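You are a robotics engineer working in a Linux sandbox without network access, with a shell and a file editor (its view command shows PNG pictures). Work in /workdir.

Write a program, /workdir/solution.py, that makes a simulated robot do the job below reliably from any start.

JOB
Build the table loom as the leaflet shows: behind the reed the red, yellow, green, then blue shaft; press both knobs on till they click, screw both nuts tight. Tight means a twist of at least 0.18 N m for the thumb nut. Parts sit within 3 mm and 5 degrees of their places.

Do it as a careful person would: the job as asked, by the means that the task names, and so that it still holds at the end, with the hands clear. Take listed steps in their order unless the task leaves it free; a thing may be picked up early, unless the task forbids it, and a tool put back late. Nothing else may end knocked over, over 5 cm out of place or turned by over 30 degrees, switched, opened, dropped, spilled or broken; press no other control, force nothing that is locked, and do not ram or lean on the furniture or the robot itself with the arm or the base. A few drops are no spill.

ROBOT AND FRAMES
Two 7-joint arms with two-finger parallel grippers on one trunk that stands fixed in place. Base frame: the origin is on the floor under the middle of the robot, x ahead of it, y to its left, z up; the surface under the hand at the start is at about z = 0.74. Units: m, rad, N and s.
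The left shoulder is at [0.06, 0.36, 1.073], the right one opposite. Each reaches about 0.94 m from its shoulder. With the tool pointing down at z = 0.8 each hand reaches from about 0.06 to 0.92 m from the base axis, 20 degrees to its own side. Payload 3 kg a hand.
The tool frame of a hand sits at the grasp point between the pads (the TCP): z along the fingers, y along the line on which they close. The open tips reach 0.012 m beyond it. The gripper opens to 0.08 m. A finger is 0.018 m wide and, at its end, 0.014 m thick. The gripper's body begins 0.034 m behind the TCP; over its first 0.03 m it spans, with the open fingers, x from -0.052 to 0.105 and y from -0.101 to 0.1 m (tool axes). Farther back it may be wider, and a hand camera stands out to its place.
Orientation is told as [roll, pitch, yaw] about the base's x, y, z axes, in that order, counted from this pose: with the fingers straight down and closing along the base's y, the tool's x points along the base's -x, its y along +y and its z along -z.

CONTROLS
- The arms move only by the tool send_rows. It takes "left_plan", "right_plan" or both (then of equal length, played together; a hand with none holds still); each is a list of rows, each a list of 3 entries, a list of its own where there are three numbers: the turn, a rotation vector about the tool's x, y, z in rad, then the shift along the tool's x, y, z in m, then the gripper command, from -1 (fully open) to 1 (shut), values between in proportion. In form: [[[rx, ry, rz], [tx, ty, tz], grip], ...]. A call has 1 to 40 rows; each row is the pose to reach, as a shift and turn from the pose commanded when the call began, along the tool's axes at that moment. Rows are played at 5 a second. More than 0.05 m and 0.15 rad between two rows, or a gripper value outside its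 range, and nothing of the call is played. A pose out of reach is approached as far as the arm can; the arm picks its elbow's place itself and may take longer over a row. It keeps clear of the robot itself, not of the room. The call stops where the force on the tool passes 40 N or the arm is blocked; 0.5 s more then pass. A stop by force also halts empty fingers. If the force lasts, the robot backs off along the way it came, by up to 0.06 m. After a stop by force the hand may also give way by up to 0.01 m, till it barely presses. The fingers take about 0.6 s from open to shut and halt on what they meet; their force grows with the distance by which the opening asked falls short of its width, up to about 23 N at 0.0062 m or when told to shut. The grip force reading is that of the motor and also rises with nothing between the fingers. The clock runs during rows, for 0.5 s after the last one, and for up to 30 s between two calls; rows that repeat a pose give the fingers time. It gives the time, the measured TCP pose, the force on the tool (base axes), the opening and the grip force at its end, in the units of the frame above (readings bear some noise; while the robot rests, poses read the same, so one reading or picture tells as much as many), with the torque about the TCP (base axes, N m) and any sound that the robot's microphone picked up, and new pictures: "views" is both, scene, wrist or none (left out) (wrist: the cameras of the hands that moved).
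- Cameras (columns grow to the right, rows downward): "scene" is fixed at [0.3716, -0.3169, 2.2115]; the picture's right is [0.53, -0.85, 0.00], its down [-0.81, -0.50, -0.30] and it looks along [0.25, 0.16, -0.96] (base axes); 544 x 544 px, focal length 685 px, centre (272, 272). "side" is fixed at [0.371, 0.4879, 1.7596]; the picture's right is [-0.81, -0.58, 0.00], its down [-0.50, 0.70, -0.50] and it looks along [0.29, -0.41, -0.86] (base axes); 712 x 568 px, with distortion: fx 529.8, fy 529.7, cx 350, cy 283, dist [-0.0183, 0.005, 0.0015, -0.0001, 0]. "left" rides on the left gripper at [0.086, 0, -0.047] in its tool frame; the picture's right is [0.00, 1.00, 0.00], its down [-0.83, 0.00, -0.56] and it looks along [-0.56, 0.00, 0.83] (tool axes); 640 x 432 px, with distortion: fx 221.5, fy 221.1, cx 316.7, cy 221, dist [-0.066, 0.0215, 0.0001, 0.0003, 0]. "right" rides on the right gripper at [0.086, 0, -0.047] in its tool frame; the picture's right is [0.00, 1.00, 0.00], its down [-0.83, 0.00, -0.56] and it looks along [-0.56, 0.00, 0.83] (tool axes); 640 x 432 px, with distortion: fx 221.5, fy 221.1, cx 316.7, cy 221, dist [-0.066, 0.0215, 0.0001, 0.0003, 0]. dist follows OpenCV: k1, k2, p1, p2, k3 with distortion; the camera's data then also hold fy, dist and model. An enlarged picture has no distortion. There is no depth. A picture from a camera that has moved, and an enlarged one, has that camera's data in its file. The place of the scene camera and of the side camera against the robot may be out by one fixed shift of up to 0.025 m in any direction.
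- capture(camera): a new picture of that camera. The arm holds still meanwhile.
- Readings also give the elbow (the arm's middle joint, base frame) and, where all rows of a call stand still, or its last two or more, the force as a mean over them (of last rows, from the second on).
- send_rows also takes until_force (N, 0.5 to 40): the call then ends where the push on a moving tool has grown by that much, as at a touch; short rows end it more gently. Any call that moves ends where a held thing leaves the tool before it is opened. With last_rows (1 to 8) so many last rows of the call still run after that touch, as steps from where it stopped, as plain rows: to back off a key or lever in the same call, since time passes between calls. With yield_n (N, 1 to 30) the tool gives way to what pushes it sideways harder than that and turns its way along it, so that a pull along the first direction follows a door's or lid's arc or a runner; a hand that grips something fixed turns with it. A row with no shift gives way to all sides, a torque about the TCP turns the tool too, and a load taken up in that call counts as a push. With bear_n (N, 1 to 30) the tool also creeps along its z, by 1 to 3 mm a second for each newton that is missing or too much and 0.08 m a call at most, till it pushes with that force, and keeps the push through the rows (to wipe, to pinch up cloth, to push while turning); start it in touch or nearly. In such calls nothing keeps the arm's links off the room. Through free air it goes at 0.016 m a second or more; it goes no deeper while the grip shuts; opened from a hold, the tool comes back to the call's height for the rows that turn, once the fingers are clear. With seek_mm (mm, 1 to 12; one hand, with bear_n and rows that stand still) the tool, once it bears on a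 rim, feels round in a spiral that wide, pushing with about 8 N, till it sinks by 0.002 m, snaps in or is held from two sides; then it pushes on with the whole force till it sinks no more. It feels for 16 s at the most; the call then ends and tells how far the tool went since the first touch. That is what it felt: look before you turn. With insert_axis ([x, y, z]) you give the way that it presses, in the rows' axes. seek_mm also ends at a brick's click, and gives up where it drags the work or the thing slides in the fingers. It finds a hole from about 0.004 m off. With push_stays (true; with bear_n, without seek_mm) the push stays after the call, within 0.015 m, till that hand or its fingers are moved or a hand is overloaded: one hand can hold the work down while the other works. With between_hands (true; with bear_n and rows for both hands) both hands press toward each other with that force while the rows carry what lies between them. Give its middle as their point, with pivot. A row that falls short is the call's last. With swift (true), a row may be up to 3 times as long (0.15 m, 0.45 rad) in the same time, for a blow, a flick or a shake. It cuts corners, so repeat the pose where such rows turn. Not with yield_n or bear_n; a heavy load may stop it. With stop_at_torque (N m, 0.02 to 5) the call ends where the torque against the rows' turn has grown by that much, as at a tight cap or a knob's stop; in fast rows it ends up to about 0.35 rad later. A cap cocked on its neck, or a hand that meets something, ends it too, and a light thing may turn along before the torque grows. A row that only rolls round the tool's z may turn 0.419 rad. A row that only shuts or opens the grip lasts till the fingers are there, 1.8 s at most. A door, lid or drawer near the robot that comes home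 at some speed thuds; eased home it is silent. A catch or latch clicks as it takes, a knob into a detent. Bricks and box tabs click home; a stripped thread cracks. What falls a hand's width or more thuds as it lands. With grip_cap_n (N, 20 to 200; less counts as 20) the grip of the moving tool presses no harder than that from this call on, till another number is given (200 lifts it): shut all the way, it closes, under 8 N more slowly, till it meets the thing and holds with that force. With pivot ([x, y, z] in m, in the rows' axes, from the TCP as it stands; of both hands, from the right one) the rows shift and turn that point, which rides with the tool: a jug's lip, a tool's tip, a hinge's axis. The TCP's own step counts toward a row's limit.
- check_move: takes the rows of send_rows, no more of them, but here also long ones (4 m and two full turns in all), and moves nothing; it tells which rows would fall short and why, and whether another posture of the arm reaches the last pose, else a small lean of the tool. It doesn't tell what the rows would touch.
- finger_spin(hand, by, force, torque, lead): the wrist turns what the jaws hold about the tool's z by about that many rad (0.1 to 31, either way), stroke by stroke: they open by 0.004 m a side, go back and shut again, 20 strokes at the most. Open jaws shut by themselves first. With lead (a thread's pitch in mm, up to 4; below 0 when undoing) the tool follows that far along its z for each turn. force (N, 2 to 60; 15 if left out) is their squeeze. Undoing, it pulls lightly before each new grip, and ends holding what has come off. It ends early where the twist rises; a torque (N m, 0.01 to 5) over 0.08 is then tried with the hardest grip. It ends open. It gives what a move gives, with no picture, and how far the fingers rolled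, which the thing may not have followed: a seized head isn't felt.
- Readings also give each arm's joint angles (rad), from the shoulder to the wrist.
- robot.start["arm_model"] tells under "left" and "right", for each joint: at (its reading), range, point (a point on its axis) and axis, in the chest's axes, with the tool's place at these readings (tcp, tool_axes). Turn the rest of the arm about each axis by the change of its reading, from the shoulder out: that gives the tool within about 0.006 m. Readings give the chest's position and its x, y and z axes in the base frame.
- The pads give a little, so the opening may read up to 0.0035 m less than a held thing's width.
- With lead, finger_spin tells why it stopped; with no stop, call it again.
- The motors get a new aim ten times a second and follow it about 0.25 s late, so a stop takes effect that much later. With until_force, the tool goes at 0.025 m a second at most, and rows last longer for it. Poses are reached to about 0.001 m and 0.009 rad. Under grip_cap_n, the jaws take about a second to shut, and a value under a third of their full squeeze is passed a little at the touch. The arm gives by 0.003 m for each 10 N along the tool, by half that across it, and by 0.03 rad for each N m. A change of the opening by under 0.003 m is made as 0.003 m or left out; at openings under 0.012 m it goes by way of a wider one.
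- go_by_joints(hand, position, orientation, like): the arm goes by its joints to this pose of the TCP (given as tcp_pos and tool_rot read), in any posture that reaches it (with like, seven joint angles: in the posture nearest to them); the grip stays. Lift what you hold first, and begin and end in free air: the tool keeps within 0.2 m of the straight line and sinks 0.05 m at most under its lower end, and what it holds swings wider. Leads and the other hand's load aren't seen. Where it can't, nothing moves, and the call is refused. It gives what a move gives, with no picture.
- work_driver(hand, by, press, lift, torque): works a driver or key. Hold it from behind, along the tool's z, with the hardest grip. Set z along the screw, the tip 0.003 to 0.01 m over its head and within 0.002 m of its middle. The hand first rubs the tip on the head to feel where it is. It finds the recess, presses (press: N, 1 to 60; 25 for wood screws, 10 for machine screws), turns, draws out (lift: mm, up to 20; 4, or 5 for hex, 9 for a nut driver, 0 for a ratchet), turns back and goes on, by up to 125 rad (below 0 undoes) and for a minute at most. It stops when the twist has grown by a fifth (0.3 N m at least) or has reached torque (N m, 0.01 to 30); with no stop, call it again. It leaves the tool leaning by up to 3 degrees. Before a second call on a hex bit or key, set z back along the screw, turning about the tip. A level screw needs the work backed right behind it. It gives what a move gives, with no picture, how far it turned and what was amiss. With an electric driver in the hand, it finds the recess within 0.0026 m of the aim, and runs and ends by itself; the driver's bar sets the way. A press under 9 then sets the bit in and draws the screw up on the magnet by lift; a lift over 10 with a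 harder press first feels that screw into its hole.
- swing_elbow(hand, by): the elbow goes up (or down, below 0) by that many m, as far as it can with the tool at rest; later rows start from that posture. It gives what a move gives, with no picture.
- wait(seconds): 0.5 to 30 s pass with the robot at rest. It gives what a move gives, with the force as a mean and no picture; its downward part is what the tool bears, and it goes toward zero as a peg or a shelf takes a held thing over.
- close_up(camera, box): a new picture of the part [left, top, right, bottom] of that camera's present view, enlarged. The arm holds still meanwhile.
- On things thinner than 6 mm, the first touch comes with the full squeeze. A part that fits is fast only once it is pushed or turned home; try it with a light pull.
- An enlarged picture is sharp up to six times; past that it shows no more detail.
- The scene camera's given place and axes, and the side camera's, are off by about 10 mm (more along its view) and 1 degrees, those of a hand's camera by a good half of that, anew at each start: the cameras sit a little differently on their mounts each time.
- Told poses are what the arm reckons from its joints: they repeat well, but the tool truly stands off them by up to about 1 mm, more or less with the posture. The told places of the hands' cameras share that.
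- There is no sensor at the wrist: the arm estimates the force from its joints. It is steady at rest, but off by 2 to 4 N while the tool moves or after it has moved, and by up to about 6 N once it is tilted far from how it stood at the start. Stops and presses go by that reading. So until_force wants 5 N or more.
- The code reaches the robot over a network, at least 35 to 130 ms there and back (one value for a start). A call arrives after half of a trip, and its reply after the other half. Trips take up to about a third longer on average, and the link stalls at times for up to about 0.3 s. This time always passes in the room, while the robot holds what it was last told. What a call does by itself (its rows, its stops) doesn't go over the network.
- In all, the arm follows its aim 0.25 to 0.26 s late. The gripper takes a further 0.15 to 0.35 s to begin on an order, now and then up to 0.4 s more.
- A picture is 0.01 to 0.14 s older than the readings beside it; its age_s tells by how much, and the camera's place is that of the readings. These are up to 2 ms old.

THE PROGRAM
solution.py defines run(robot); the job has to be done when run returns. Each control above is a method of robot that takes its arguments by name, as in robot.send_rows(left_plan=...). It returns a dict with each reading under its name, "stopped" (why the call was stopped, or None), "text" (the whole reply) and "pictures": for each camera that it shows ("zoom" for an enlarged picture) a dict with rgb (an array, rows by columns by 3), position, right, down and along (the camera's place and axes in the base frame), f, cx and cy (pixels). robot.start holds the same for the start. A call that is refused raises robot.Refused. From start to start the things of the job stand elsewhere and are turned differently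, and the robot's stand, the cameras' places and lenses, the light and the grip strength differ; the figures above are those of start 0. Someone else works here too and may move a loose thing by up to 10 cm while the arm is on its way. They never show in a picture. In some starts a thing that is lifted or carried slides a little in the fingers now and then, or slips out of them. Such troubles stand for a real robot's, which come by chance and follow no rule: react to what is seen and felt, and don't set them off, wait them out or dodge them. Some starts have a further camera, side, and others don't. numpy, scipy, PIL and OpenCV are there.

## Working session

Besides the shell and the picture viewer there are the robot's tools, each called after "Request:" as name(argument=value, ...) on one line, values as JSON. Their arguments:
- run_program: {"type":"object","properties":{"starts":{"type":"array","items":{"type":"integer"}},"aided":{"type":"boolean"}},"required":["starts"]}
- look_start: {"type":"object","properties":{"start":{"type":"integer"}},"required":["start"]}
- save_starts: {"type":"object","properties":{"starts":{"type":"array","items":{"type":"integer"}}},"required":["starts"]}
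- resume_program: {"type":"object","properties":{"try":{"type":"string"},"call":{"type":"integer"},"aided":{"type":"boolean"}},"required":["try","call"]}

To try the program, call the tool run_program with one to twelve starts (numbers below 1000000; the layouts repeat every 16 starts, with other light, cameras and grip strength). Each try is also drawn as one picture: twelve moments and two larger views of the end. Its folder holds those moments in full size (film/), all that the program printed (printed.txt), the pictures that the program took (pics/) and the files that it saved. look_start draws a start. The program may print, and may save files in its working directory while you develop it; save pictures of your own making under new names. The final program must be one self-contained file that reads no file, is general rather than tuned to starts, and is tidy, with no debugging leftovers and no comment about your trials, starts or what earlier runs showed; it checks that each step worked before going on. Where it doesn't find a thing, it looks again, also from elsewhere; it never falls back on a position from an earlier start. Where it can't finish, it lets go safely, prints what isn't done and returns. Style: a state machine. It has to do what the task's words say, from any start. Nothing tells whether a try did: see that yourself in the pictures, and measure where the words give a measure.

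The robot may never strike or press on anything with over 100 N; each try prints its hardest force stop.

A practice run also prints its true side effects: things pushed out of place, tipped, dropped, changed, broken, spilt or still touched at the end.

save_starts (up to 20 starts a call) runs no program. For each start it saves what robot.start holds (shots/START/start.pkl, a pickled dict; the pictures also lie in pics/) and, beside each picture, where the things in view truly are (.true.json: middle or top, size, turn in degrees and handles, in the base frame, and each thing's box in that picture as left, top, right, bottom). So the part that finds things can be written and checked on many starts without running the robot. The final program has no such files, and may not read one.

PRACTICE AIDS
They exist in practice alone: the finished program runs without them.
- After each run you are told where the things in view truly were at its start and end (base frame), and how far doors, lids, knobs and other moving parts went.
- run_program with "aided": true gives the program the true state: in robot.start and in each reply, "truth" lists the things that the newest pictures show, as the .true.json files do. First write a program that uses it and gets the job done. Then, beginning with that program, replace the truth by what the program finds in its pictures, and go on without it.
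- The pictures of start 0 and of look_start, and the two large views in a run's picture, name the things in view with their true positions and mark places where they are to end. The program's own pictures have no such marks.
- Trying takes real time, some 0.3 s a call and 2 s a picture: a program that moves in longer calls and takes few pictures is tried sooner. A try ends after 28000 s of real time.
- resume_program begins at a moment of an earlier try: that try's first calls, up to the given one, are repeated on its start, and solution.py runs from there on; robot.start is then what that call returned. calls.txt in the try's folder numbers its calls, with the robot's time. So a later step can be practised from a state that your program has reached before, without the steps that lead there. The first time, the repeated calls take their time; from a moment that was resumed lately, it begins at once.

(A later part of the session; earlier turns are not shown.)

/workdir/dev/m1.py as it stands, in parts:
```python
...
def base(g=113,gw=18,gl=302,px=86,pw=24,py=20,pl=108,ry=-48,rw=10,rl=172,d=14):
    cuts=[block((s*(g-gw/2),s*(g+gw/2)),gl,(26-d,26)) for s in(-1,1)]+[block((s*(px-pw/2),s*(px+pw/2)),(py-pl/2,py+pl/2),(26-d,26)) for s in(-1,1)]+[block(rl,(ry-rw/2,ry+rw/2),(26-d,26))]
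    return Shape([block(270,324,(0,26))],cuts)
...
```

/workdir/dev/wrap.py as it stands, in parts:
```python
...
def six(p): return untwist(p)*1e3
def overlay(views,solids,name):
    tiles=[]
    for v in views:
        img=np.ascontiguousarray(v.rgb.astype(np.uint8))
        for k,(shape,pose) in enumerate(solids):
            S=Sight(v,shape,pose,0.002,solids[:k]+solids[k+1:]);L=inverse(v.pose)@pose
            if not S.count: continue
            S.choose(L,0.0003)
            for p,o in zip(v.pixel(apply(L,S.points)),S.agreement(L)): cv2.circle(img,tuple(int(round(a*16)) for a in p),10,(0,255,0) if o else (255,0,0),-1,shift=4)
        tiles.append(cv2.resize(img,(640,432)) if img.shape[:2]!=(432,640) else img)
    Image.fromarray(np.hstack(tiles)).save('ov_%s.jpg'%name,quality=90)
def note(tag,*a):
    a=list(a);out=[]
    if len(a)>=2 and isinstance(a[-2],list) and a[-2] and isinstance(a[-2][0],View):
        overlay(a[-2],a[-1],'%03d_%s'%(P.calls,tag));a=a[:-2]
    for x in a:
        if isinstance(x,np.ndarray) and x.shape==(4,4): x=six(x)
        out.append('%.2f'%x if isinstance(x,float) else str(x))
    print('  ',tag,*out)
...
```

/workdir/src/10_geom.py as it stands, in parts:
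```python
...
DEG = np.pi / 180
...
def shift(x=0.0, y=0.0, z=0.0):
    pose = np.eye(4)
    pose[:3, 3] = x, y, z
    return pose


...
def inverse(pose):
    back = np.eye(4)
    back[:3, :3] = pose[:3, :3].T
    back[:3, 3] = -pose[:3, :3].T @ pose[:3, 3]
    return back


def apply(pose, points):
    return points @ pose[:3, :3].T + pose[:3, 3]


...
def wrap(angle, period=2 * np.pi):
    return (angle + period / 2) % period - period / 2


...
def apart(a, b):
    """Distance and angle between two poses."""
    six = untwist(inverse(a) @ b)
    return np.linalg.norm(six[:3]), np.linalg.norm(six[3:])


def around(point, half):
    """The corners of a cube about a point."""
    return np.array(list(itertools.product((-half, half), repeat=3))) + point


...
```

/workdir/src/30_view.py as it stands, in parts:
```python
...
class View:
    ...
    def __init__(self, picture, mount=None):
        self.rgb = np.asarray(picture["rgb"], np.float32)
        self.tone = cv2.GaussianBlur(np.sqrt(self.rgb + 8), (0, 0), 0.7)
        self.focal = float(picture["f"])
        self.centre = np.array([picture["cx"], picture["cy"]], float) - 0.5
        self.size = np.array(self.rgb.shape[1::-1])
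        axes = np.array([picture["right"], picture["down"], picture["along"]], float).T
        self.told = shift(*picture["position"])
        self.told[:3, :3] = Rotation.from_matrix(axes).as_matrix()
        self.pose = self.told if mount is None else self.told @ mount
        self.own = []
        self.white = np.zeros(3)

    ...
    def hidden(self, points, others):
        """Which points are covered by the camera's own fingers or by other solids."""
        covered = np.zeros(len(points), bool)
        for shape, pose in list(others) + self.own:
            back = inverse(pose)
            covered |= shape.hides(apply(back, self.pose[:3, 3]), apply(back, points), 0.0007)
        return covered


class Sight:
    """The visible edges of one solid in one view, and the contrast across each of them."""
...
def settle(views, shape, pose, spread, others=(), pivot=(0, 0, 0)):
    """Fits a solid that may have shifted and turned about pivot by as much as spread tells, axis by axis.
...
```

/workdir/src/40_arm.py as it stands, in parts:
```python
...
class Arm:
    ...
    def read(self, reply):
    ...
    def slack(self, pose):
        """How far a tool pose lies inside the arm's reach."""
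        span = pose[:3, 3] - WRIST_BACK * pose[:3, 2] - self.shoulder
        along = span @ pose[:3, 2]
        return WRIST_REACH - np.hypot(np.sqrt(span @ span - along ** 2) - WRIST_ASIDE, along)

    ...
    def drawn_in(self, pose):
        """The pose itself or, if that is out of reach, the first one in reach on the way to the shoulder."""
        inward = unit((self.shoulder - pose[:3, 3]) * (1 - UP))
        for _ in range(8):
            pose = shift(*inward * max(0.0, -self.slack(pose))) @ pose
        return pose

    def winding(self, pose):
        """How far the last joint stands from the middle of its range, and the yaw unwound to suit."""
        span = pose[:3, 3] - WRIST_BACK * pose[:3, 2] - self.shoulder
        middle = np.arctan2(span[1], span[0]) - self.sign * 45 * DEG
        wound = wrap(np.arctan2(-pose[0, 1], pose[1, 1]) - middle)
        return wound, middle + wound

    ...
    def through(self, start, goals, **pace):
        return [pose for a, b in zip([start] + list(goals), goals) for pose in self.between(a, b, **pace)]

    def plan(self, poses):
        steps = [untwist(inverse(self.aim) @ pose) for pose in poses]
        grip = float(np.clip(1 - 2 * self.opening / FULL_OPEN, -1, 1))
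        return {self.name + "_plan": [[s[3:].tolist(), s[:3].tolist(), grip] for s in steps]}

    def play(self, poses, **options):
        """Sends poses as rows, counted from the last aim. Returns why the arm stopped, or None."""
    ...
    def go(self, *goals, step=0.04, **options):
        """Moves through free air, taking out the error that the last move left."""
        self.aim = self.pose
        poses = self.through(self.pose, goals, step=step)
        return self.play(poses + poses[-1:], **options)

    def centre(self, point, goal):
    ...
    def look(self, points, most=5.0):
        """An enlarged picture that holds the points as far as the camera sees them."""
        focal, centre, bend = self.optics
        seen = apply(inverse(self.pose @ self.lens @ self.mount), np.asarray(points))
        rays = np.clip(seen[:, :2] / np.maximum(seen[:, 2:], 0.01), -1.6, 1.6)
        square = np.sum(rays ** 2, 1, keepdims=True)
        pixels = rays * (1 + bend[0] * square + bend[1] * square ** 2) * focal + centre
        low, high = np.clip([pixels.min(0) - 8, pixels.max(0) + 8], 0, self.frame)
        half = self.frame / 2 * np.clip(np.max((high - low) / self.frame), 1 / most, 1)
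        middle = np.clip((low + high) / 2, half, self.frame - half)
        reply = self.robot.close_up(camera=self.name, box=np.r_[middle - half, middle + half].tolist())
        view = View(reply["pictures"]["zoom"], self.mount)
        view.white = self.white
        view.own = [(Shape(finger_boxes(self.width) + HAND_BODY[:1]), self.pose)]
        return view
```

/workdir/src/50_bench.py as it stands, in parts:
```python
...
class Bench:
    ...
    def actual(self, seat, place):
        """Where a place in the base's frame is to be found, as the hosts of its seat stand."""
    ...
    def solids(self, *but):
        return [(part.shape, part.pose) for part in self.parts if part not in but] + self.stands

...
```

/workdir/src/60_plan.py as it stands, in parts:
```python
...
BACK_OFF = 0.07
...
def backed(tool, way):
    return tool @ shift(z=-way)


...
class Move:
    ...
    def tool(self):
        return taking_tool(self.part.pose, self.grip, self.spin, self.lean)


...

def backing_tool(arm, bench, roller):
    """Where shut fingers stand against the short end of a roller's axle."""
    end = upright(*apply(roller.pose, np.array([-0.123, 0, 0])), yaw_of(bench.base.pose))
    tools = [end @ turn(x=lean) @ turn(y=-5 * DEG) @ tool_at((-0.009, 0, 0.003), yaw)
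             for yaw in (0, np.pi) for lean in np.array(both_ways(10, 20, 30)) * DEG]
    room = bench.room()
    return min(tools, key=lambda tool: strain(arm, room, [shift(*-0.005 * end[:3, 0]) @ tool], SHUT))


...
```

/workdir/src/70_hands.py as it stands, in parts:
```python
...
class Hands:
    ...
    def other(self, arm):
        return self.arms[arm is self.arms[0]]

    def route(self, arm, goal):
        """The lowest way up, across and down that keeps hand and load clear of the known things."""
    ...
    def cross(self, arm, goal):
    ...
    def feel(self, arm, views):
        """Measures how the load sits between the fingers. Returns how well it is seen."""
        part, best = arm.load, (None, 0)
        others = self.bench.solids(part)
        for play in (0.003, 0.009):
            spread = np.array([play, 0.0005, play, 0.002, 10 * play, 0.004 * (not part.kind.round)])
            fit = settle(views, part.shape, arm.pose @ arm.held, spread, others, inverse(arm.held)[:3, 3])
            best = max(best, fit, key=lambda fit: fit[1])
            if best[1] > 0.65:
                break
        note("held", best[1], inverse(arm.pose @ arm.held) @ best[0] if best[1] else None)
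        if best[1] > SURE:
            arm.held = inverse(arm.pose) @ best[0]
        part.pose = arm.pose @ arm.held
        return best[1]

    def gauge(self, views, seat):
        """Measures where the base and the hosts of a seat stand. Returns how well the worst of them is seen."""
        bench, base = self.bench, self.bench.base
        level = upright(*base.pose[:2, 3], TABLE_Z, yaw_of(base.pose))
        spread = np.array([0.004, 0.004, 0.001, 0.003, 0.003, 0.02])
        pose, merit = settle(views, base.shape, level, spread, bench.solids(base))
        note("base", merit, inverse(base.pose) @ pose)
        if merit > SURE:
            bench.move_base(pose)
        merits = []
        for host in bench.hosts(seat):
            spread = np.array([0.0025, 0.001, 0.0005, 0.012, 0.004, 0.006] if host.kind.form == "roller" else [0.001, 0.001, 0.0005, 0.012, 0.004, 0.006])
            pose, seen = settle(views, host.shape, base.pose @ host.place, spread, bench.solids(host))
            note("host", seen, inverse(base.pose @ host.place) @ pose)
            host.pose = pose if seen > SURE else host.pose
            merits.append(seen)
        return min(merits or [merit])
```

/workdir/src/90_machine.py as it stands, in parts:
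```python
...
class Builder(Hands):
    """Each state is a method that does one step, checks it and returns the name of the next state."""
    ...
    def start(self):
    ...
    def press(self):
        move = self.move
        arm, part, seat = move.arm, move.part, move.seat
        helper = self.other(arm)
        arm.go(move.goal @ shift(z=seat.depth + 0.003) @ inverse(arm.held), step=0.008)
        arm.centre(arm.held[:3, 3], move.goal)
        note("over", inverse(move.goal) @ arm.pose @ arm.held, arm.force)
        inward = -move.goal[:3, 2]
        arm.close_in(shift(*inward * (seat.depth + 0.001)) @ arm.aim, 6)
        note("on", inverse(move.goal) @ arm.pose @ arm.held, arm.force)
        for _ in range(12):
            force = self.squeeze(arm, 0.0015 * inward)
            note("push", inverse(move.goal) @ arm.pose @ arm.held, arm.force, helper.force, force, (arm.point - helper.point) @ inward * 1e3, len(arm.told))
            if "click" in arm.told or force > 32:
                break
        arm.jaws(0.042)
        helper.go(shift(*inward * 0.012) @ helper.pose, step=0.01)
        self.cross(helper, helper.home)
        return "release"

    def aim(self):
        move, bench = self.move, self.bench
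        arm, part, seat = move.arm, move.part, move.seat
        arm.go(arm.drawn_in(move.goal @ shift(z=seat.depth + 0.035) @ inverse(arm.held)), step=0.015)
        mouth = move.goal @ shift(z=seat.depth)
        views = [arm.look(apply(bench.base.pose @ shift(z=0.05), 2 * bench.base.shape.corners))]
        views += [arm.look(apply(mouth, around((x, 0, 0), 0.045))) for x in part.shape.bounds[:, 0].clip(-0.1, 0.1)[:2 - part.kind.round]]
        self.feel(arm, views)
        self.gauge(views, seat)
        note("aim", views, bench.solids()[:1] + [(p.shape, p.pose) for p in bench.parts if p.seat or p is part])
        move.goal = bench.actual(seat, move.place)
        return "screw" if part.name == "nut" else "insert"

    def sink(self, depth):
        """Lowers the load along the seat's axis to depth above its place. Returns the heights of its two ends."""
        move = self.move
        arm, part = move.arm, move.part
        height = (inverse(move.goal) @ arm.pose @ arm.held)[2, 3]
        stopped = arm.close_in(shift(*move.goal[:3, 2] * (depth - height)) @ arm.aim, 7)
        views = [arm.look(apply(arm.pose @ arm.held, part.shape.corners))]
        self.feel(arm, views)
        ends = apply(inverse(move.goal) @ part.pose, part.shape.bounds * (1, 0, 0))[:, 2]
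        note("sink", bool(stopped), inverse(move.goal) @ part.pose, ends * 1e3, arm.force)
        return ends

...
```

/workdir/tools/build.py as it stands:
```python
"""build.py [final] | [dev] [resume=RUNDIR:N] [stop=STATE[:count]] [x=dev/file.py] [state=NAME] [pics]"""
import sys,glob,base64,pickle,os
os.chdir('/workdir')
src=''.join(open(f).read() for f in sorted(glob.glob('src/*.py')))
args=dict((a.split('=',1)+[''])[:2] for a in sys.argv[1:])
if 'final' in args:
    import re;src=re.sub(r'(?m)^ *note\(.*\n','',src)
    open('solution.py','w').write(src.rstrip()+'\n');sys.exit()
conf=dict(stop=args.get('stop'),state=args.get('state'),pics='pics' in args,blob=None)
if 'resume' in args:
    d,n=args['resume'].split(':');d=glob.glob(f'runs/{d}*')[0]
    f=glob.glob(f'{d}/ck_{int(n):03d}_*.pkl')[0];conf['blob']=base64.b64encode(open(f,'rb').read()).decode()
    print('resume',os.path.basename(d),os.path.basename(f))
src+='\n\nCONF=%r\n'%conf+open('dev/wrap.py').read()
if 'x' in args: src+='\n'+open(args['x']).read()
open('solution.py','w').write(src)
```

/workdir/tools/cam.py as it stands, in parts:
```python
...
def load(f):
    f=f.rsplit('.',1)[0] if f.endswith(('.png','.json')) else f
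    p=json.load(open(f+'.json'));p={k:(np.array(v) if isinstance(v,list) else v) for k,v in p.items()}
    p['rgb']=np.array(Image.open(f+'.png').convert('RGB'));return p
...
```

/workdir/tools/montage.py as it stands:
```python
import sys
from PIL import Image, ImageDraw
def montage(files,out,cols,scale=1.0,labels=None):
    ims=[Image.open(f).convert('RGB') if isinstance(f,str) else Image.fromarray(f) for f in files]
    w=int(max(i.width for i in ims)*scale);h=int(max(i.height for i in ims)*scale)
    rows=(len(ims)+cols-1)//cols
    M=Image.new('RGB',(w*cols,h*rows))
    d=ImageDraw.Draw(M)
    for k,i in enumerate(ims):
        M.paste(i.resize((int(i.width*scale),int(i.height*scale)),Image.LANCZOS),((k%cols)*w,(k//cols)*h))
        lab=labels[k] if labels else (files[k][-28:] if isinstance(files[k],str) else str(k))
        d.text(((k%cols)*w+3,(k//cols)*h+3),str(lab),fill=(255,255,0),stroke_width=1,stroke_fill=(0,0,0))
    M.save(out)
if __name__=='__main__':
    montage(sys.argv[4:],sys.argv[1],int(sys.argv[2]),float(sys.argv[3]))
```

Request:
resume_program(try="022_start1", call=206)

```text
start 1: the program ran to its end; ended at 439 s after 66 calls; force stops 0; side effects: loom beam1 is still touched; picture: runs/024_start1/film.png
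truly, at the start (base frame, m): loom base middle [0.784, -0.063, 0.753], turned -92.0 degrees; loom side middle [0.788, 0.372, 0.79], turned -92.0 degrees; breast beam middle [0.839, 0.122, 0.753], turned -175.0 degrees; castle post middle [0.906, -0.457, 0.837], turned -95.0 degrees; loom side middle [0.737, 0.483, 0.79], turned -85.0 degrees; breast beam middle [0.759, 0.174, 0.753], turned 4.0 degrees; castle post middle [0.867, -0.557, 0.837], turned -68.0 degrees; cloth roller middle [0.588, -0.373, 0.761], turned 0.0 degrees; warp roller middle [0.662, -0.373, 0.761], turned 180.0 degrees; red heddle shaft middle [0.84, -0.34, 0.797], turned -90.0 degrees; yellow heddle shaft middle [0.756, -0.34, 0.797], turned -90.0 degrees; green heddle shaft middle [0.882, -0.34, 0.797], turned -90.0 degrees; blue heddle shaft middle [0.798, -0.34, 0.797], turned -90.0 degrees; loom reed middle [0.924, -0.34, 0.812], turned -90.0 degrees; reed cap middle [0.813, 0.244, 0.752], turned -2.0 degrees; castle top middle [0.83, 0.307, 0.748], turned -4.0 degrees
truly, at the end (base frame, m): loom base middle [0.614, -0.054, 0.752], turned -90.0 degrees; loom side middle [0.615, 0.059, 0.799], turned -90.0 degrees; breast beam middle [0.839, 0.122, 0.753], turned -175.0 degrees; castle post middle [0.906, -0.457, 0.837], turned -95.0 degrees; loom side middle [0.613, -0.167, 0.799], turned -90.0 degrees; breast beam middle [0.747, -0.057, 0.874], turned -89.0 degrees; castle post middle [0.867, -0.557, 0.837], turned -68.0 degrees; cloth roller middle [0.521, -0.062, 0.817], turned 0.0 degrees; warp roller middle [0.705, -0.064, 0.819], turned 180.0 degrees; red heddle shaft middle [0.84, -0.34, 0.797], turned -90.0 degrees; yellow heddle shaft middle [0.756, -0.34, 0.797],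 turned -90.0 degrees; green heddle shaft middle [0.882, -0.34, 0.797], turned -90.0 degrees; blue heddle shaft middle [0.798, -0.34, 0.797], turned -90.0 degrees; loom reed middle [0.924, -0.34, 0.812], turned -90.0 degrees; reed cap middle [0.813, 0.244, 0.752], turned -2.0 degrees; castle top middle [0.83, 0.307, 0.748], turned -4.0 degrees

   push [ 0.2 -0.6  3.7 -7.9  4.9  4.8] [ -5.1 -17.    1.7] [-4.6 21.5  1.9] 19.25 -275.42 881
   push [ 0.2 -0.7  3.7 -9.6  5.9  4.8] [ -5.7 -18.7   1.6] [-5.1 23.6  2.2] 21.15 -275.32 880
   push [  0.1  -0.7   3.6 -10.7   6.9   4. ] [ -7.  -21.9   1.6] [-5.6 25.7  2.5] 23.81 -275.22 884
   TEXT send_rows ['heard: snap']
   push [ 0.2 -1.   3.  -8.2 10.   5.1] [ -7.1 -23.4   1.8] [-5.  28.1  1.6] 25.76 -274.02 895
   push [ 0.1 -1.1  3.1 -7.5 10.   4.4] [ -8.2 -25.8   1.9] [-3.7 29.6  0. ] 27.72 -274.02 881
[55] release c226 t364 
   seated 0.24 [-1.9 -0.2  0.4  0.5 -2.1  0. ]
[56] choose c229 t366 
[57] sight c229 t366 cloth knob r
   sight 0.99 [ 0.9 -0.1 -0.4 -0.   0.  -0. ]
[58] take c231 t372 
   take 32.90 [ 0.1  0.5  0.1 -1.  -0.1 -1.2]
[59] carry c234 t378 
   carry 32.90
[60] brace c236 t385 
   base 0.87 [-0.1  3.  -0.1 -0.6 -1.  16.1]
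   host 0.66 [-1.5 -0.7 -0.1 -0.  -0.7  3.1]
   brace
   braced [ 0.2  0.2  0.  -6.8  3.3  2.6] [-1.5  3.4 -1. ]
[61] start c241 t392 
   held 0.98 [ 0.8 -0.3 -1.1 -0.  -1.6  0. ]
   stub 1.00 [-0.8  0.5 -0.1  0.   0.   0. ]
[62] press c244 t394 
   over [-0.3  0.2 21.4 -6.4  3.7  0.6] [-1.8  1.5  0.9]
   on [-0.1  0.2  2.1 -6.4  3.7  0.6] [-1.6 -1.4  0.1]
   push [ 0.  -0.2  1.6 -6.4  3.7  0.6] [-2.7 -5.3 -0.1] [-2.   8.4 -0.1] 6.85 -277.10 861
   push [ 0.1 -0.2  1.9 -6.4  3.7  0.6] [-2.6 -7.5 -0.5] [-2.  11.   0.4] 9.25 -277.00 862
   push [ 0.  -1.   1.9 -7.6  2.7 -0. ] [-2.9 -9.7 -0.1] [-2.3 13.1  0.6] 11.40 -276.80 865
   push [ 0.3 -1.3  1.9 -9.1  4.7  1.3] [ -2.8 -13.4   1.1] [-3.1 18.   1.5] 15.70 -276.70 870
   push [  0.6  -1.5   1.7 -11.1   4.7   1.3] [ -2.5 -15.9   0.6] [-3.6 20.6  2.3] 18.25 -276.41 871
   TEXT send_rows ['heard: snap']
   push [ 0.6 -1.3  0.9 -6.1  4.7  1.3] [ -2.1 -17.2   1.3] [-3.4 22.8  2.2] 20.01 -275.50 879
   push [ 0.9 -1.3  1.1 -5.9  6.7  1.9] [ -2.4 -19.4   1.2] [-4.2 27.7  3.6] 23.56 -275.50 874
   push [ 0.4 -1.4  1.1 -6.1  4.7  1.3] [ -4.6 -23.2   1.7] [-4.2 30.5  4. ] 26.85 -275.50 869
   push [ 0.6 -1.4  1.2 -7.1  6.7  1.3] [ -5.7 -27.7   0. ] [-5.  35.5  5.4] 31.59 -275.51 866
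   push [ 1.  -1.4  1.2 -7.1  8.7  1.3] [ -4.7 -29.9   0.3] [-5.1 37.8  5.3] 33.85 -275.50 876
[63] release c259 t415 
   seated 0.46 [-0.2  0.4  0.5 -1.  -0.1  0. ]
[64] choose c262 t418 
[65] sight c262 t418 back beam l
   sight 1.00 [-1.  -0.3  0.3  0.  -0.  -0.4]
[66] take c267 t427 
   take 16.10 [-0.2  0.8 -0.   0.5  1.6  0.4]
[67] carry c270 t433 
   carry 16.10
STOP at 68 aim call 272
```

```bash
cd /workdir && sed -i 's/if "click" in arm.told or force > 32/if "snap" in arm.told or force > 33/' src/90_machine.py && python tools/build.py resume=024:68 stop=screw
```

```text
resume 024_start1 ck_068_aim_call272.pkl
```

Request:
resume_program(try="024_start1", call=272)

```text
start 1: the program crashed; ended at 511 s after 71 calls; force stops 0; side effects: none; picture: runs/025_start1/film.png
truly, at the start (base frame, m): loom base middle [0.784, -0.063, 0.753], turned -92.0 degrees; loom side middle [0.788, 0.372, 0.79], turned -92.0 degrees; breast beam middle [0.839, 0.122, 0.753], turned -175.0 degrees; castle post middle [0.906, -0.457, 0.837], turned -95.0 degrees; loom side middle [0.737, 0.483, 0.79], turned -85.0 degrees; breast beam middle [0.759, 0.174, 0.753], turned 4.0 degrees; castle post middle [0.867, -0.557, 0.837], turned -68.0 degrees; cloth roller middle [0.588, -0.373, 0.761], turned 0.0 degrees; warp roller middle [0.662, -0.373, 0.761], turned 180.0 degrees; red heddle shaft middle [0.84, -0.34, 0.797], turned -90.0 degrees; yellow heddle shaft middle [0.756, -0.34, 0.797], turned -90.0 degrees; green heddle shaft middle [0.882, -0.34, 0.797], turned -90.0 degrees; blue heddle shaft middle [0.798, -0.34, 0.797], turned -90.0 degrees; loom reed middle [0.924, -0.34, 0.812], turned -90.0 degrees; reed cap middle [0.813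, 0.244, 0.752], turned -2.0 degrees; castle top middle [0.83, 0.307, 0.748], turned -4.0 degrees
truly, at the end (base frame, m): loom base middle [0.616, -0.061, 0.752], turned -88.0 degrees; loom side middle [0.612, 0.053, 0.799], turned -88.0 degrees; breast beam middle [0.483, -0.064, 0.845], turned 92.0 degrees; castle post middle [0.906, -0.457, 0.837], turned -95.0 degrees; loom side middle [0.619, -0.173, 0.799], turned -88.0 degrees; breast beam middle [0.747, -0.057, 0.847], turned -88.0 degrees; castle post middle [0.867, -0.557, 0.837], turned -68.0 degrees; cloth roller middle [0.524, -0.073, 0.817], turned 2.0 degrees; warp roller middle [0.708, -0.067, 0.819], turned -178.0 degrees; red heddle shaft middle [0.84, -0.34, 0.797], turned -90.0 degrees; yellow heddle shaft middle [0.756, -0.34, 0.797], turned -90.0 degrees; green heddle shaft middle [0.882, -0.34, 0.797], turned -90.0 degrees; blue heddle shaft middle [0.798, -0.34, 0.797], turned -90.0 degrees; loom reed middle [0.924, -0.34, 0.812], turned -90.0 degrees; reed cap middle [0.813, 0.244, 0.752], turned -2.0 degrees; castle top middle [0.83, 0.307, 0.748], turned -4.0 degrees
 held 0.98 [ 0.  -0.2  0.1  0.  -1.7  0. ]
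   sink True [-0.5  1.4  9.3 10.2 -7.7 -1.2] [ 8.3 10.4] [-1.2  1.3 -0.2]
[74] aim c303 t463 
   held 0.99 [ 0.2  0.2 -0.1  0.  -2.5 -1.1]
   base 0.87 [-0.2  0.4 -0.1  0.9 -0.4 -0. ]
   host 0.89 [  0.1  -0.2  -0.  -13.   -5.3  -2.6]
   host 0.00 [  0.   0.   0. -12.  -0.  -0.]
   aim
[75] insert c307 t464 
   over [ 0.4 -0.9 19.2  0.5  0.2 -2.1]
   held 0.95 [-0.1 -0.4  0.2  0.   0.6  0.5]
   sink False [ 0.  -1.7 11.4  0.5 -4.2  3.4] [10.9 12. ] [-2.2  1.7 -1.2]
   held 0.92 [ 0.2  0.1  0.2 -0.   1.5  0.3]
   sink False [ 0.3 -1.5  0.   0.5 -4.8  3.7] [-0.6  0.7] [-1.4  1.3 -0.5]
[76] release c312 t470 
   seated 0.91 [ 0.2 -1.3  0.5  4.6  0.4  2.3]
[77] choose c317 t473 
[78] sight c317 t473 front beam l
   sight 1.00 [-0.7 -0.2  0.3 -0.  -0.1 -2.3]
[79] take c321 t478 
   take 16.10 [-0.1 -0.4 -0.8 -2.7 -0.5  0.8]
[80] carry c324 t484 
   carry 16.10
[81] aim c326 t490 
   held 0.96 [ 1.1 -0.2 -2.   0.  -6.5 -3.6]
   base 0.80 [ 0.6 -1.5 -0.1  0.7 -0.9  1. ]
   host 0.93 [  0.   -0.1   0.1 -13.8  -4.8  -5.6]
   host 0.00 [  0.   0.   0. -12.  -0.  -0.]
   aim
[82] insert c330 t491 
   over [ 0.1 -0.2 19.3  0.7 -3.  -2.8]
   held 0.95 [ 0.1 -0.1  0.4  0.  -0.1 -0.3]
   sink False [-0.  -0.4 12.1  0.7 -3.1 -3.1] [11.7 12.6] [-1.4  1.6 -1.4]
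   held 1.00 [ 0.   0.2 -0.2 -0.  -1.  -0.2]
   sink False [ 0.4 -0.1 -0.8  0.7 -4.   0.7] [-1.4 -0.3] [0.2 1.6 1.9]
[83] release c336 t497 
   seated 0.92 [ 0.2 -0.3 -0.3  0.9  0.8 -0.4]
[84] choose c341 t501 
[85] sight c341 t501 left post r
Traceback (most recent call last):
  File "solution.py", line 1708, in run
    try: b.run(state)
         ~~~~~^^^^^^^
  File "solution.py", line 1622, in run
    state = getattr(self, state)()
  File "solution.py", line 1703, in g
    return f(self)
  File "solution.py", line 1462, in sight
    self.travel(arm, arm.drawn_in(backed(move.tool(), BACK_OFF)))
    ~~~~~~~~~~~^^^^^^^^^^^^^^^^^^^^^^^^^^^^^^^^^^^^^^^^^^^^^^^^^^
  File "solution.py", line 1293, in travel
    self.cross(arm, goal)
    ~~~~~~~~~~^^^^^^^^^^^
  File "solution.py", line 1302, in cross
    raise Setback(f"the {arm.name} hand did not get to its place: {stopped or 'out of reach'}")
<run_path>.Setback: the right hand did not get to its place: out of reach
```

```bash
cd /workdir && head -32 runs/025_start1/printed.txt; python tools/montage.py tmp/m.jpg 1 1.0 $(ls runs/025_start1/ov_*aim* | sed -n '1p;$p'); tail -3 runs/025_start1/calls.txt
```

```text
[68] aim c272 t0 
   held 1.00 [ 0.4 -0.1 -2.1  0.  -6.6 -0.9]
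   base 0.85 [ 3.6  2.1  0.1 -1.3  0.2 20.2]
   host 0.94 [  0.   -0.2   0.  -13.5  -6.5  -2.8]
   host 0.00 [  0.   0.   0. -12.  -0.  -0.]
   aim
[69] insert c276 t439 
   over [ 0.4 -0.5 19.2 -5.6 -7.6 -0.5]
   held 0.97 [-0.1 -0.2  0.5  0.   4.1 -0.9]
   sink False [ 0.2 -0.9 11.9 -5.6 -1.5 -1.4] [11.7 12.1] [-1.   1.5 -1.3]
   held 0.92 [-0.  -0.3 -0.2  0.  -0.2 -0.9]
   sink True [ 0.3 -1.3  8.6 -5.6  0.2 -2.3] [8.7 8.6] [-0.6  1.9 -0.6]
[70] aim c282 t446 
   held 1.00 [-0.3  0.5 -0.3 -0.  -1.7 -0.7]
   base 0.90 [ 0.   0.2  0.3 -0.1  0.3  0.1]
   host 0.92 [  0.1  -0.2   0.  -14.2  -6.5  -3.2]
   host 0.00 [  0.   0.   0. -12.  -0.  -0.]
   aim
[71] insert c286 t447 
   over [-0.2  0.5 19.7  2.4 -4.7  4.8]
   held 0.94 [-0.2 -0.1  0.3  0.   1.4  1. ]
   sink False [-0.2  0.2 10.7  2.4 -3.3  5.8] [10.3 11.2] [-1.   1.9 -0.6]
   held 0.95 [-0.   0.1  0.2  0.  -1.2  1. ]
   sink True [-0.2  0.7  9.4  6.4 -8.5  5.4] [ 8.3 10.6] [-1.5  2.1  0.5]
[72] aim c293 t455 
   held 0.83 [ 0.4 -0.2 -0.3  0.  -1.5 -0.4]
   base 0.81 [ 0.  -0.5 -0.1  0.1  0.5 -1. ]
   host 0.92 [  0.1  -0.2   0.  -12.4  -5.8  -2.8]
   host 0.00 [  0.   0.   0. -12.  -0.  -0.]
   aim
[73] insert c297 t456 
   over [-0.3  0.6 19.8  8.3  1.5 -0.1]
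341 501.0 s close_up
342 507.8 s send_rows
343 511.4 s send_rows
```

View /workdir/tmp/m.jpg

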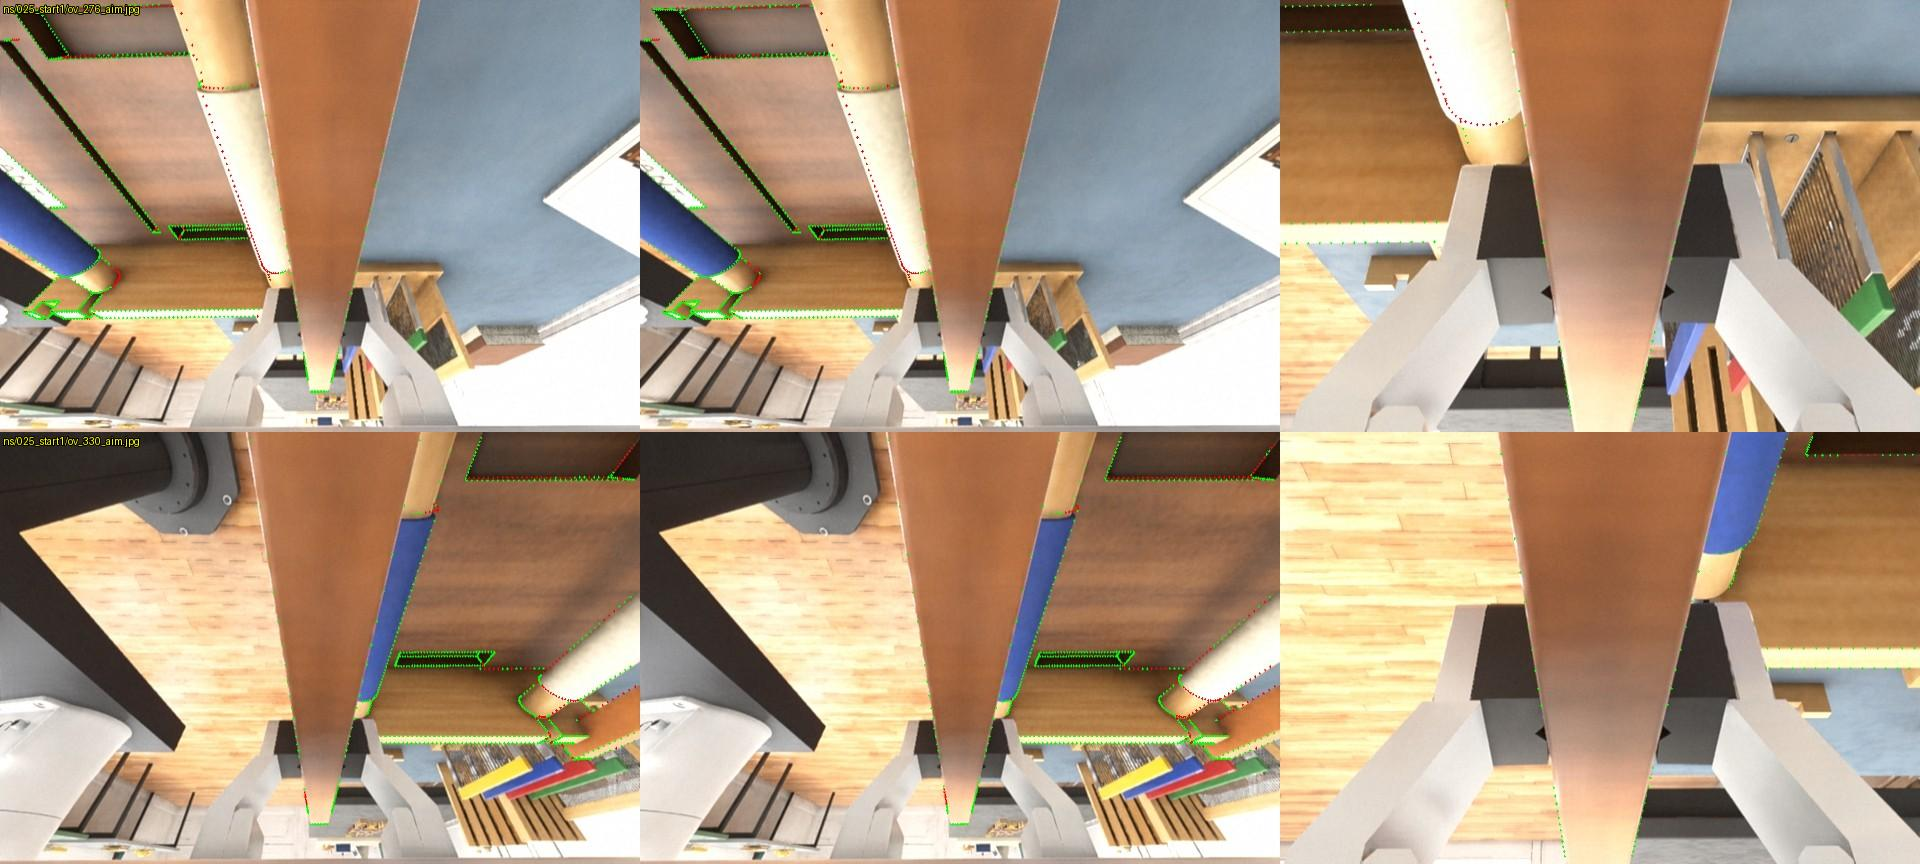

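```bash
cd /workdir && cat > dev/x2.py <<'E'
def sight(self):
    move=self.move;arm=move.arm
    goal=arm.drawn_in(backed(move.tool(),BACK_OFF))
    print(six(move.tool()),'slack',arm.slack(goal)*1e3,arm.slack(move.tool())*1e3,'wound',arm.winding(goal)[0]/DEG,move.cost,move.lean/DEG,move.grip[:3,3]*1e3,np.arccos(-move.grip[2,2])/DEG)
    self.cross(self.other(arm),self.other(arm).home)
    R=self.route(arm,goal)
    arm.aim=arm.pose;print(self.robot.check_move(**arm.plan(arm.through(arm.pose,R,step=.3,swing=.8)))['text'])
    arm.go(*R);print(six(inverse(goal)@arm.pose),arm.told)
    print([ (a,b) for a,b in zip(P.start['arm_model']['right'].get('at',[]),P.start['arm_model']['right']['range'])] if 'arm_model' in P.start else list(P.start))
    return 'done'
Builder.sight=sight
E
python tools/build.py resume=025:85 x=dev/x2.py; python - <<'E'
import pickle
s=pickle.load(open('/workdir/shots/1/start.pkl','rb'));print(s['arm_model'])
E
```

```text
resume 025_start1 ck_085_sight_call341.pkl
{'left': {'at': [0.24452, -0.02758, 0.10088, 2.21133, 0.00349, 0.95819, 0.344], 'range': [[-2.86234, 2.86234], [-1.72788, 1.72788], [-2.86234, 2.86234], [0.10472, 3.03687], [-2.86234, 2.86234], [-0.57596, 3.12414], [-3.64774, 2.07694]], 'point': [[0.06, 0.36, 0.0], [0.06, 0.36, 0.0], [0.0516, 0.3621, 0.3159], [0.1292, 0.3342, 0.3181], [0.4695, 0.2122, 0.1647], [0.4695, 0.2122, 0.1647], [0.5523, 0.1825, 0.0576]], 'axis': [[0.0, 0.0, -1.0], [0.2422, 0.9702, 0.0], [0.0267, -0.0067, -0.9996], [0.3386, 0.9409, 0.0028], [-0.7701, 0.2755, 0.5754], [0.3367, 0.9416, -0.0001], [0.0005, -0.0001, 1.0]], 'slides': [False, False, False, False, False, False, False], 'tcp': [0.5522, 0.1825, -0.0424], 'tool_axes': [[-1.0, -0.0006, 0.0005], [-0.0006, 1.0, 0.0001], [-0.0005, 0.0001, -1.0]]}, 'right': {'at':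 [0.05166, -0.04136, -0.01169, 2.23228, -0.00035, 0.95016, 0.03997], 'range': [[-2.86234, 2.86234], [-1.72788, 1.72788], [-2.86234, 2.86234], [0.10472, 3.03687], [-2.86234, 2.86234], [-0.57596, 3.12414], [-3.64774, 2.07694]], 'point': [[0.06, -0.36, 0.0], [0.06, -0.36, 0.0], [0.047, -0.3607, 0.3157], [0.1293, -0.3574, 0.3191], [0.4895, -0.3429, 0.1631], [0.4895, -0.3429, 0.1631], [0.5775, -0.3393, 0.0562]], 'axis': [[0.0, 0.0, 1.0], [-0.0516, 0.9987, 0.0], [-0.0413, -0.0021, 0.9991], [-0.04, 0.9992, 0.0005], [0.8131, 0.0328, -0.5811], [-0.0401, 0.9992, 0.0002], [0.0005, 0.0002, -1.0]], 'slides': [False, False, False, False, False, False, False], 'tcp': [0.5775, -0.3393, -0.0438], 'tool_axes': [[-1.0, -0.0002, -0.0005], [-0.0002, 1.0, 0.0002], [0.0005, 0.0002, -1.0]]}}
```

Request:
resume_program(try="025_start1", call=341)

```text
start 1: the program ran to its end; ended at 509 s after 3 calls; force stops 0; side effects: none; picture: runs/026_start1/film.png
truly, at the start (base frame, m): loom base middle [0.784, -0.063, 0.753], turned -92.0 degrees; loom side middle [0.788, 0.372, 0.79], turned -92.0 degrees; breast beam middle [0.839, 0.122, 0.753], turned -175.0 degrees; castle post middle [0.906, -0.457, 0.837], turned -95.0 degrees; loom side middle [0.737, 0.483, 0.79], turned -85.0 degrees; breast beam middle [0.759, 0.174, 0.753], turned 4.0 degrees; castle post middle [0.867, -0.557, 0.837], turned -68.0 degrees; cloth roller middle [0.588, -0.373, 0.761], turned 0.0 degrees; warp roller middle [0.662, -0.373, 0.761], turned 180.0 degrees; red heddle shaft middle [0.84, -0.34, 0.797], turned -90.0 degrees; yellow heddle shaft middle [0.756, -0.34, 0.797], turned -90.0 degrees; green heddle shaft middle [0.882, -0.34, 0.797], turned -90.0 degrees; blue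 heddle shaft middle [0.798, -0.34, 0.797], turned -90.0 degrees; loom reed middle [0.924, -0.34, 0.812], turned -90.0 degrees; reed cap middle [0.813, 0.244, 0.752], turned -2.0 degrees; castle top middle [0.83, 0.307, 0.748], turned -4.0 degrees
truly, at the end (base frame, m): loom base middle [0.616, -0.061, 0.752], turned -88.0 degrees; loom side middle [0.613, 0.052, 0.799], turned -88.0 degrees; breast beam middle [0.483, -0.064, 0.845], turned 92.0 degrees; castle post middle [0.906, -0.457, 0.837], turned -95.0 degrees; loom side middle [0.619, -0.173, 0.799], turned -88.0 degrees; breast beam middle [0.748, -0.057, 0.847], turned -88.0 degrees; castle post middle [0.867, -0.557, 0.837], turned -68.0 degrees; cloth roller middle [0.524, -0.073, 0.817], turned 1.0 degrees; warp roller middle [0.708, -0.067, 0.819], turned -178.0 degrees; red heddle shaft middle [0.84, -0.34, 0.797], turned -90.0 degrees; yellow heddle shaft middle [0.756, -0.34, 0.797], turned -90.0 degrees; green heddle shaft middle [0.882, -0.34, 0.797], turned -90.0 degrees; blue heddle shaft middle [0.798, -0.34, 0.797], turned -90.0 degrees; loom reed middle [0.924, -0.34, 0.812], turned -90.0 degrees; reed cap middle [0.813, 0.244, 0.752], turned -2.0 degrees; castle top middle [0.83, 0.307, 0.748], turned -4.0 degrees
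[85] sight c341 t0 left post r
[ 841.5 -567.4  896.2 -566.2 2915.    46.4] slack 26.84209698358131 22.21237948520971 wound -6.046879793173475 2.0535246400374656 0.0 [-28.   0. 157.] 10.000000000000012
every row is in reach
[  4.5 -11.6  -0.6  -0.2  -1.4  -0.1] t: 509.1
left_tcp_pos: [0.3802, 0.4212, 1.1027]
left_tool_rot: [-0.005, -0.002, -0.004]
left_ft_force: [-1.2, 1.6, -1.8]
left_wrist_torque: [-0.29, -0.04, 0.06]
left_gripper_width: 0.0224
left_finger_force: 0.2
left_joint angles: [-0.332, -0.742, 0.12, 2.653, 0.093, 1.227, -0.279]
left_elbow: [-0.0821, 0.301, 1.361]
right_tcp_pos: [0.8303, -0.5842, 0.965]
right_tool_rot: [-0.002, -0.176, 0.384]
right_ft_force: [0.0, -0.9, 0.6]
right_wrist_torque: [0.05, 0.12, 0.02]
right_gripper_width: 0.0388
right_finger_force: 0.2
right_joint angles: [-0.733, 1.049, 0.819, 1.0, -0.63, 1.18, -0.457]
right_elbow: [0.3249, -0.517, 1.1818]
right joints allow a turn about the tool's z of: [2.618, -3.316]
chest position: [0.0001, -0.0, 1.0732]
chest axes: [[1.0, 0.0001, 0.0], [-0.0001, 1.0, 0.0001], [0.0, -0.0001, 1.0]]
[(0.05166, [-2.86234, 2.86234]), (-0.04136, [-1.72788, 1.72788]), (-0.01169, [-2.86234, 2.86234]), (2.23228, [0.10472, 3.03687]), (-0.00035, [-2.86234, 2.86234]), (0.95016, [-0.57596, 3.12414]), (0.03997, [-3.64774, 2.07694])]
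```

```bash
cd /workdir && python - <<'E'
p='/workdir/src/40_arm.py';s=open(p).read()
s=s.replace('''        return self.play(poses + poses[-1:], **options)
''','''        stopped = self.play(poses + poses[-1:], **options)
        for _ in range(3):
            if not stopped and apart(self.pose, self.aim)[0] > 0.003:
                note("lag", inverse(self.aim) @ self.pose)
                stopped = self.play([self.aim] * 2)
        return stopped
''')
open(p,'w').write(s)
p='/workdir/src/90_machine.py';s=open(p).read()
a=s.index("    def aim(self):");b=s.index("    def sink(")
s=s[:a]+'''    def aim(self):
        move, bench = self.move, self.bench
        arm, part, seat = move.arm, move.part, move.seat
        mouth, views = move.goal @ shift(z=seat.depth), []
        ends = part.shape.bounds[:, 0].clip(-0.11, 0.11) * (not part.kind.round)
        for spot in vantages(arm, seat):
            arm.go(arm.drawn_in(mouth @ shift(*spot) @ inverse(arm.held)), step=0.025)
            views.append(arm.look(apply(bench.base.pose @ shift(z=0.05), 2 * bench.base.shape.corners)))
            self.feel(arm, views[-1:])
            views += [arm.look(apply(mouth, around((x, 0, 0), 0.035))) for x in np.unique(ends)]
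        self.gauge(views, seat)
        note("aim", views, bench.solids()[:1] + [(p.shape, p.pose) for p in bench.parts if p.seat])
        move.goal = bench.actual(seat, move.place)
        note("goal", inverse(bench.base.pose @ move.place) @ move.goal)
        arm.go(move.goal @ shift(z=seat.depth + 0.02) @ inverse(arm.held), step=0.025)
        return "screw" if part.name == "nut" else "insert"

'''+s[b:]
open(p,'w').write(s)
p='/workdir/src/60_plan.py';s=open(p).read()
s=s.replace('''def backing_tool(''','''def vantages(arm, seat):
    """Where to hold the load, from the mouth of its seat, so that the camera sees past it."""
    part = arm.load
    if not seat.hosts or part.kind.round:
        return [(0, 0, 0.035)]
    eye = (inverse(arm.held) @ arm.lens)[:3, 3]
    along = np.sign(eye[0]) * max(0, min(part.shape.bounds[1, 0], 0.115) + 0.02 - abs(eye[0]))
    half, top = part.shape.bounds[1, 1:]
    aside = np.clip(half * (eye[2] + 0.035) / (eye[2] - top) + 0.015, 0.045, 0.075)
    return [(along, side * aside, 0.035) for side in (-1, 1)]


def backing_tool(''')
open(p,'w').write(s)
p='/workdir/src/70_hands.py';s=open(p).read()
s=s.replace('''        part, best = arm.load, (None, 0)
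        others = self.bench.solids(part)
''','''        part, best = arm.load, (None, 0)
        others = self.bench.solids(part)
''').replace('''        part.pose = arm.pose @ arm.held
        return best[1]''','''        part.pose = arm.pose @ arm.held
        return best[1]''')
s=s.replace("pose, merit = settle(views, base.shape, level, spread, bench.solids(base))","loads = [arm.load for arm in self.arms]\n        pose, merit = settle(views, base.shape, level, spread, bench.solids(base, *loads))")
s=s.replace("spread, bench.solids(host))","spread, bench.solids(host, *loads))")
s=s.replace("        others = self.bench.solids(part)\n        for play","        others = self.bench.solids(part)\n        for play")
open(p,'w').write(s)
# the load covers things in each view
p='/workdir/src/40_arm.py';s=open(p).read()
s=s.replace('''        return view
''','''        if self.load:
            view.load = [(self.load.shape, self.pose @ self.held)]
        return view
''')
open(p,'w').write(s)
p='/workdir/src/30_view.py';s=open(p).read()
s=s.replace("        self.own = []\n","        self.own, self.load = [], []\n")
s=s.replace('''        """Which points are covered by the camera's own fingers or by other solids."""''','''        """Which points are covered by the camera's own fingers, by what they hold or by other solids."""''')
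s=s.replace("list(others) + self.own:","list(others) + self.own + self.load:")
open(p,'w').write(s)
p='/workdir/src/70_hands.py';s=open(p).read()
s=s.replace('''        others = self.bench.solids(part)
        for play''','''        others, views = self.bench.solids(part), [copy.copy(view) for view in views]
        for view in views:
            view.load = []
        for play''')
open(p,'w').write(s)
p='/workdir/dev/wrap.py';s=open(p).read()
s=s.replace("    Image.fromarray(np.hstack(tiles))","    while len(tiles)>3 and len(tiles)%3: tiles.append(tiles[0]*0)\n    Image.fromarray(np.vstack([np.hstack(tiles[k:k+3]) for k in range(0,len(tiles),3)]))")
s=s.replace("            S=Sight(v,shape","            if v.load and v.load[0][0] is shape and apart(v.load[0][1],pose)[0]<.005: v=copy.copy(v);v.load=[]\n            S=Sight(v,shape")
open(p,'w').write(s)
E
python tools/build.py resume=024:68 stop=screw
```

```text
resume 024_start1 ck_068_aim_call272.pkl
```

Request:
resume_program(try="024_start1", call=272)

```text
start 1: the program crashed; ended at 514 s after 71 calls; force stops 0; side effects: none; picture: runs/027_start1/film.png
truly, at the start (base frame, m): loom base middle [0.784, -0.063, 0.753], turned -92.0 degrees; loom side middle [0.788, 0.372, 0.79], turned -92.0 degrees; breast beam middle [0.839, 0.122, 0.753], turned -175.0 degrees; castle post middle [0.906, -0.457, 0.837], turned -95.0 degrees; loom side middle [0.737, 0.483, 0.79], turned -85.0 degrees; breast beam middle [0.759, 0.174, 0.753], turned 4.0 degrees; castle post middle [0.867, -0.557, 0.837], turned -68.0 degrees; cloth roller middle [0.588, -0.373, 0.761], turned 0.0 degrees; warp roller middle [0.662, -0.373, 0.761], turned 180.0 degrees; red heddle shaft middle [0.84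, -0.34, 0.797], turned -90.0 degrees; yellow heddle shaft middle [0.756, -0.34, 0.797], turned -90.0 degrees; green heddle shaft middle [0.882, -0.34, 0.797], turned -90.0 degrees; blue heddle shaft middle [0.798, -0.34, 0.797], turned -90.0 degrees; loom reed middle [0.924, -0.34, 0.812], turned -90.0 degrees; reed cap middle [0.813, 0.244, 0.752], turned -2.0 degrees; castle top middle [0.83, 0.307, 0.748], turned -4.0 degrees
truly, at the end (base frame, m): loom base middle [0.616, -0.061, 0.752], turned -88.0 degrees; loom side middle [0.612, 0.053, 0.799], turned -88.0 degrees; breast beam middle [0.483, -0.065, 0.845], turned 92.0 degrees; castle post middle [0.906, -0.457, 0.837], turned -95.0 degrees; loom side middle [0.619, -0.173, 0.799], turned -88.0 degrees; breast beam middle [0.747, -0.056, 0.847], turned -88.0 degrees; castle post middle [0.867, -0.557, 0.837], turned -68.0 degrees; cloth roller middle [0.524, -0.073, 0.817], turned 2.0 degrees; warp roller middle [0.708, -0.067, 0.819], turned -178.0 degrees; red heddle shaft middle [0.84, -0.34, 0.797], turned -90.0 degrees; yellow heddle shaft middle [0.756, -0.34, 0.797], turned -90.0 degrees; green heddle shaft middle [0.882, -0.34, 0.797], turned -90.0 degrees; blue heddle shaft middle [0.798, -0.34, 0.797], turned -90.0 degrees; loom reed middle [0.924, -0.34, 0.812], turned -90.0 degrees; reed cap middle [0.813, 0.244, 0.752], turned -2.0 degrees; castle top middle [0.83, 0.307, 0.748], turned -4.0 degrees
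-0.  -8.8 -8.5 -1. ]
   host 0.80 [-1.2  0.1  0.2 -2.  -4.3 -0.5]
   aim
   goal [-0.3 -1.6  0.9  0.   0.   0.9]
[71] insert c297 t460 
   over [ 0.5  0.1 18.7  4.5  2.   0.3]
   held 0.99 [-0.  -0.2 -0.6  0.   2.8  0.9]
   sink False [-0.5 -0.4 11.4  4.5  4.8  1.2] [12.1 10.8] [-0.3  0.2 -0.4]
   held 0.94 [ 0.1 -0.   0.1  0.  -0.  -0.7]
   sink False [-0.1 -0.2 -0.2  4.5 -2.2 -0.5] [-0.4  0.1] [-1.7  0.3  0.9]
[72] release c304 t466 
   seated 0.94 [-0.1 -0.   0.4 -0.3  4.8  2.3]
[73] choose c309 t469 
[74] sight c309 t469 front beam l
   sight 1.00 [-1.  -0.3  0.3 -0.  -0.  -2. ]
[75] take c313 t474 
   take 16.10 [ 0.   0.1  0.6 -4.  -3.6 -0.9]
[76] carry c316 t479 
   carry 16.10
[77] aim c318 t486 
   held 0.93 [ 0.4 -0.5 -0.8  0.  -4.3 -1. ]
   held 0.99 [ 0.2  0.2  0.8 -0.   3.2 -0.9]
   base 0.87 [ 0.1 -0.   0.5  0.7  0.2 -1.4]
   host 0.87 [ 0.1 -0.9 -0.4 -8.6 -6.8  2.9]
   host 0.89 [-0.7 -0.3 -0.7 -4.1 -8.4  1.1]
   aim
   goal [ 0.2 -1.1 -1.6  0.   0.   4.2]
[78] insert c327 t492 
   over [ 0.3  0.  18.5 -1.1  0.  -1.4]
   held 0.95 [ 0.1 -0.3 -0.2  0.  -2.2 -0.7]
   sink False [ 0.4  0.  11.2 -1.1 -2.2 -2. ] [10.9 11.5] [-1.9  1.5 -1.1]
   held 1.00 [-0.2  0.4  0.1 -0.  -0.3 -1.3]
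   sink False [ 0.  -0.4  0.3 -1.1 -2.5 -3.3] [-0.   0.6] [ 0.1  1.4 -0.4]
[79] release c333 t497 
   seated 0.97 [ 0.3 -0.4  0.1  1.8  0.8 -2.2]
[80] choose c338 t500 
[81] sight c338 t500 left post r
   lag [  5.3 -12.5   0.8  -6.8   1.6   1.8]
   lag [  5.4 -12.6   0.7  -6.7   0.6   2.8]
   lag [  5.4 -12.6   0.7  -6.7   0.6   2.8]
Traceback (most recent call last):
  File "solution.py", line 1736, in run
    try: b.run(state)
         ~~~~~^^^^^^^
  File "solution.py", line 1648, in run
    state = getattr(self, state)()
  File "solution.py", line 1731, in g
    return f(self)
  File "solution.py", line 1484, in sight
    self.travel(arm, arm.drawn_in(backed(move.tool(), BACK_OFF)))
    ~~~~~~~~~~~^^^^^^^^^^^^^^^^^^^^^^^^^^^^^^^^^^^^^^^^^^^^^^^^^^
  File "solution.py", line 1312, in travel
    self.cross(arm, goal)
    ~~~~~~~~~~^^^^^^^^^^^
  File "solution.py", line 1321, in cross
    raise Setback(f"the {arm.name} hand did not get to its place: {stopped or 'out of reach'}")
<run_path>.Setback: the right hand did not get to its place: out of reach
```

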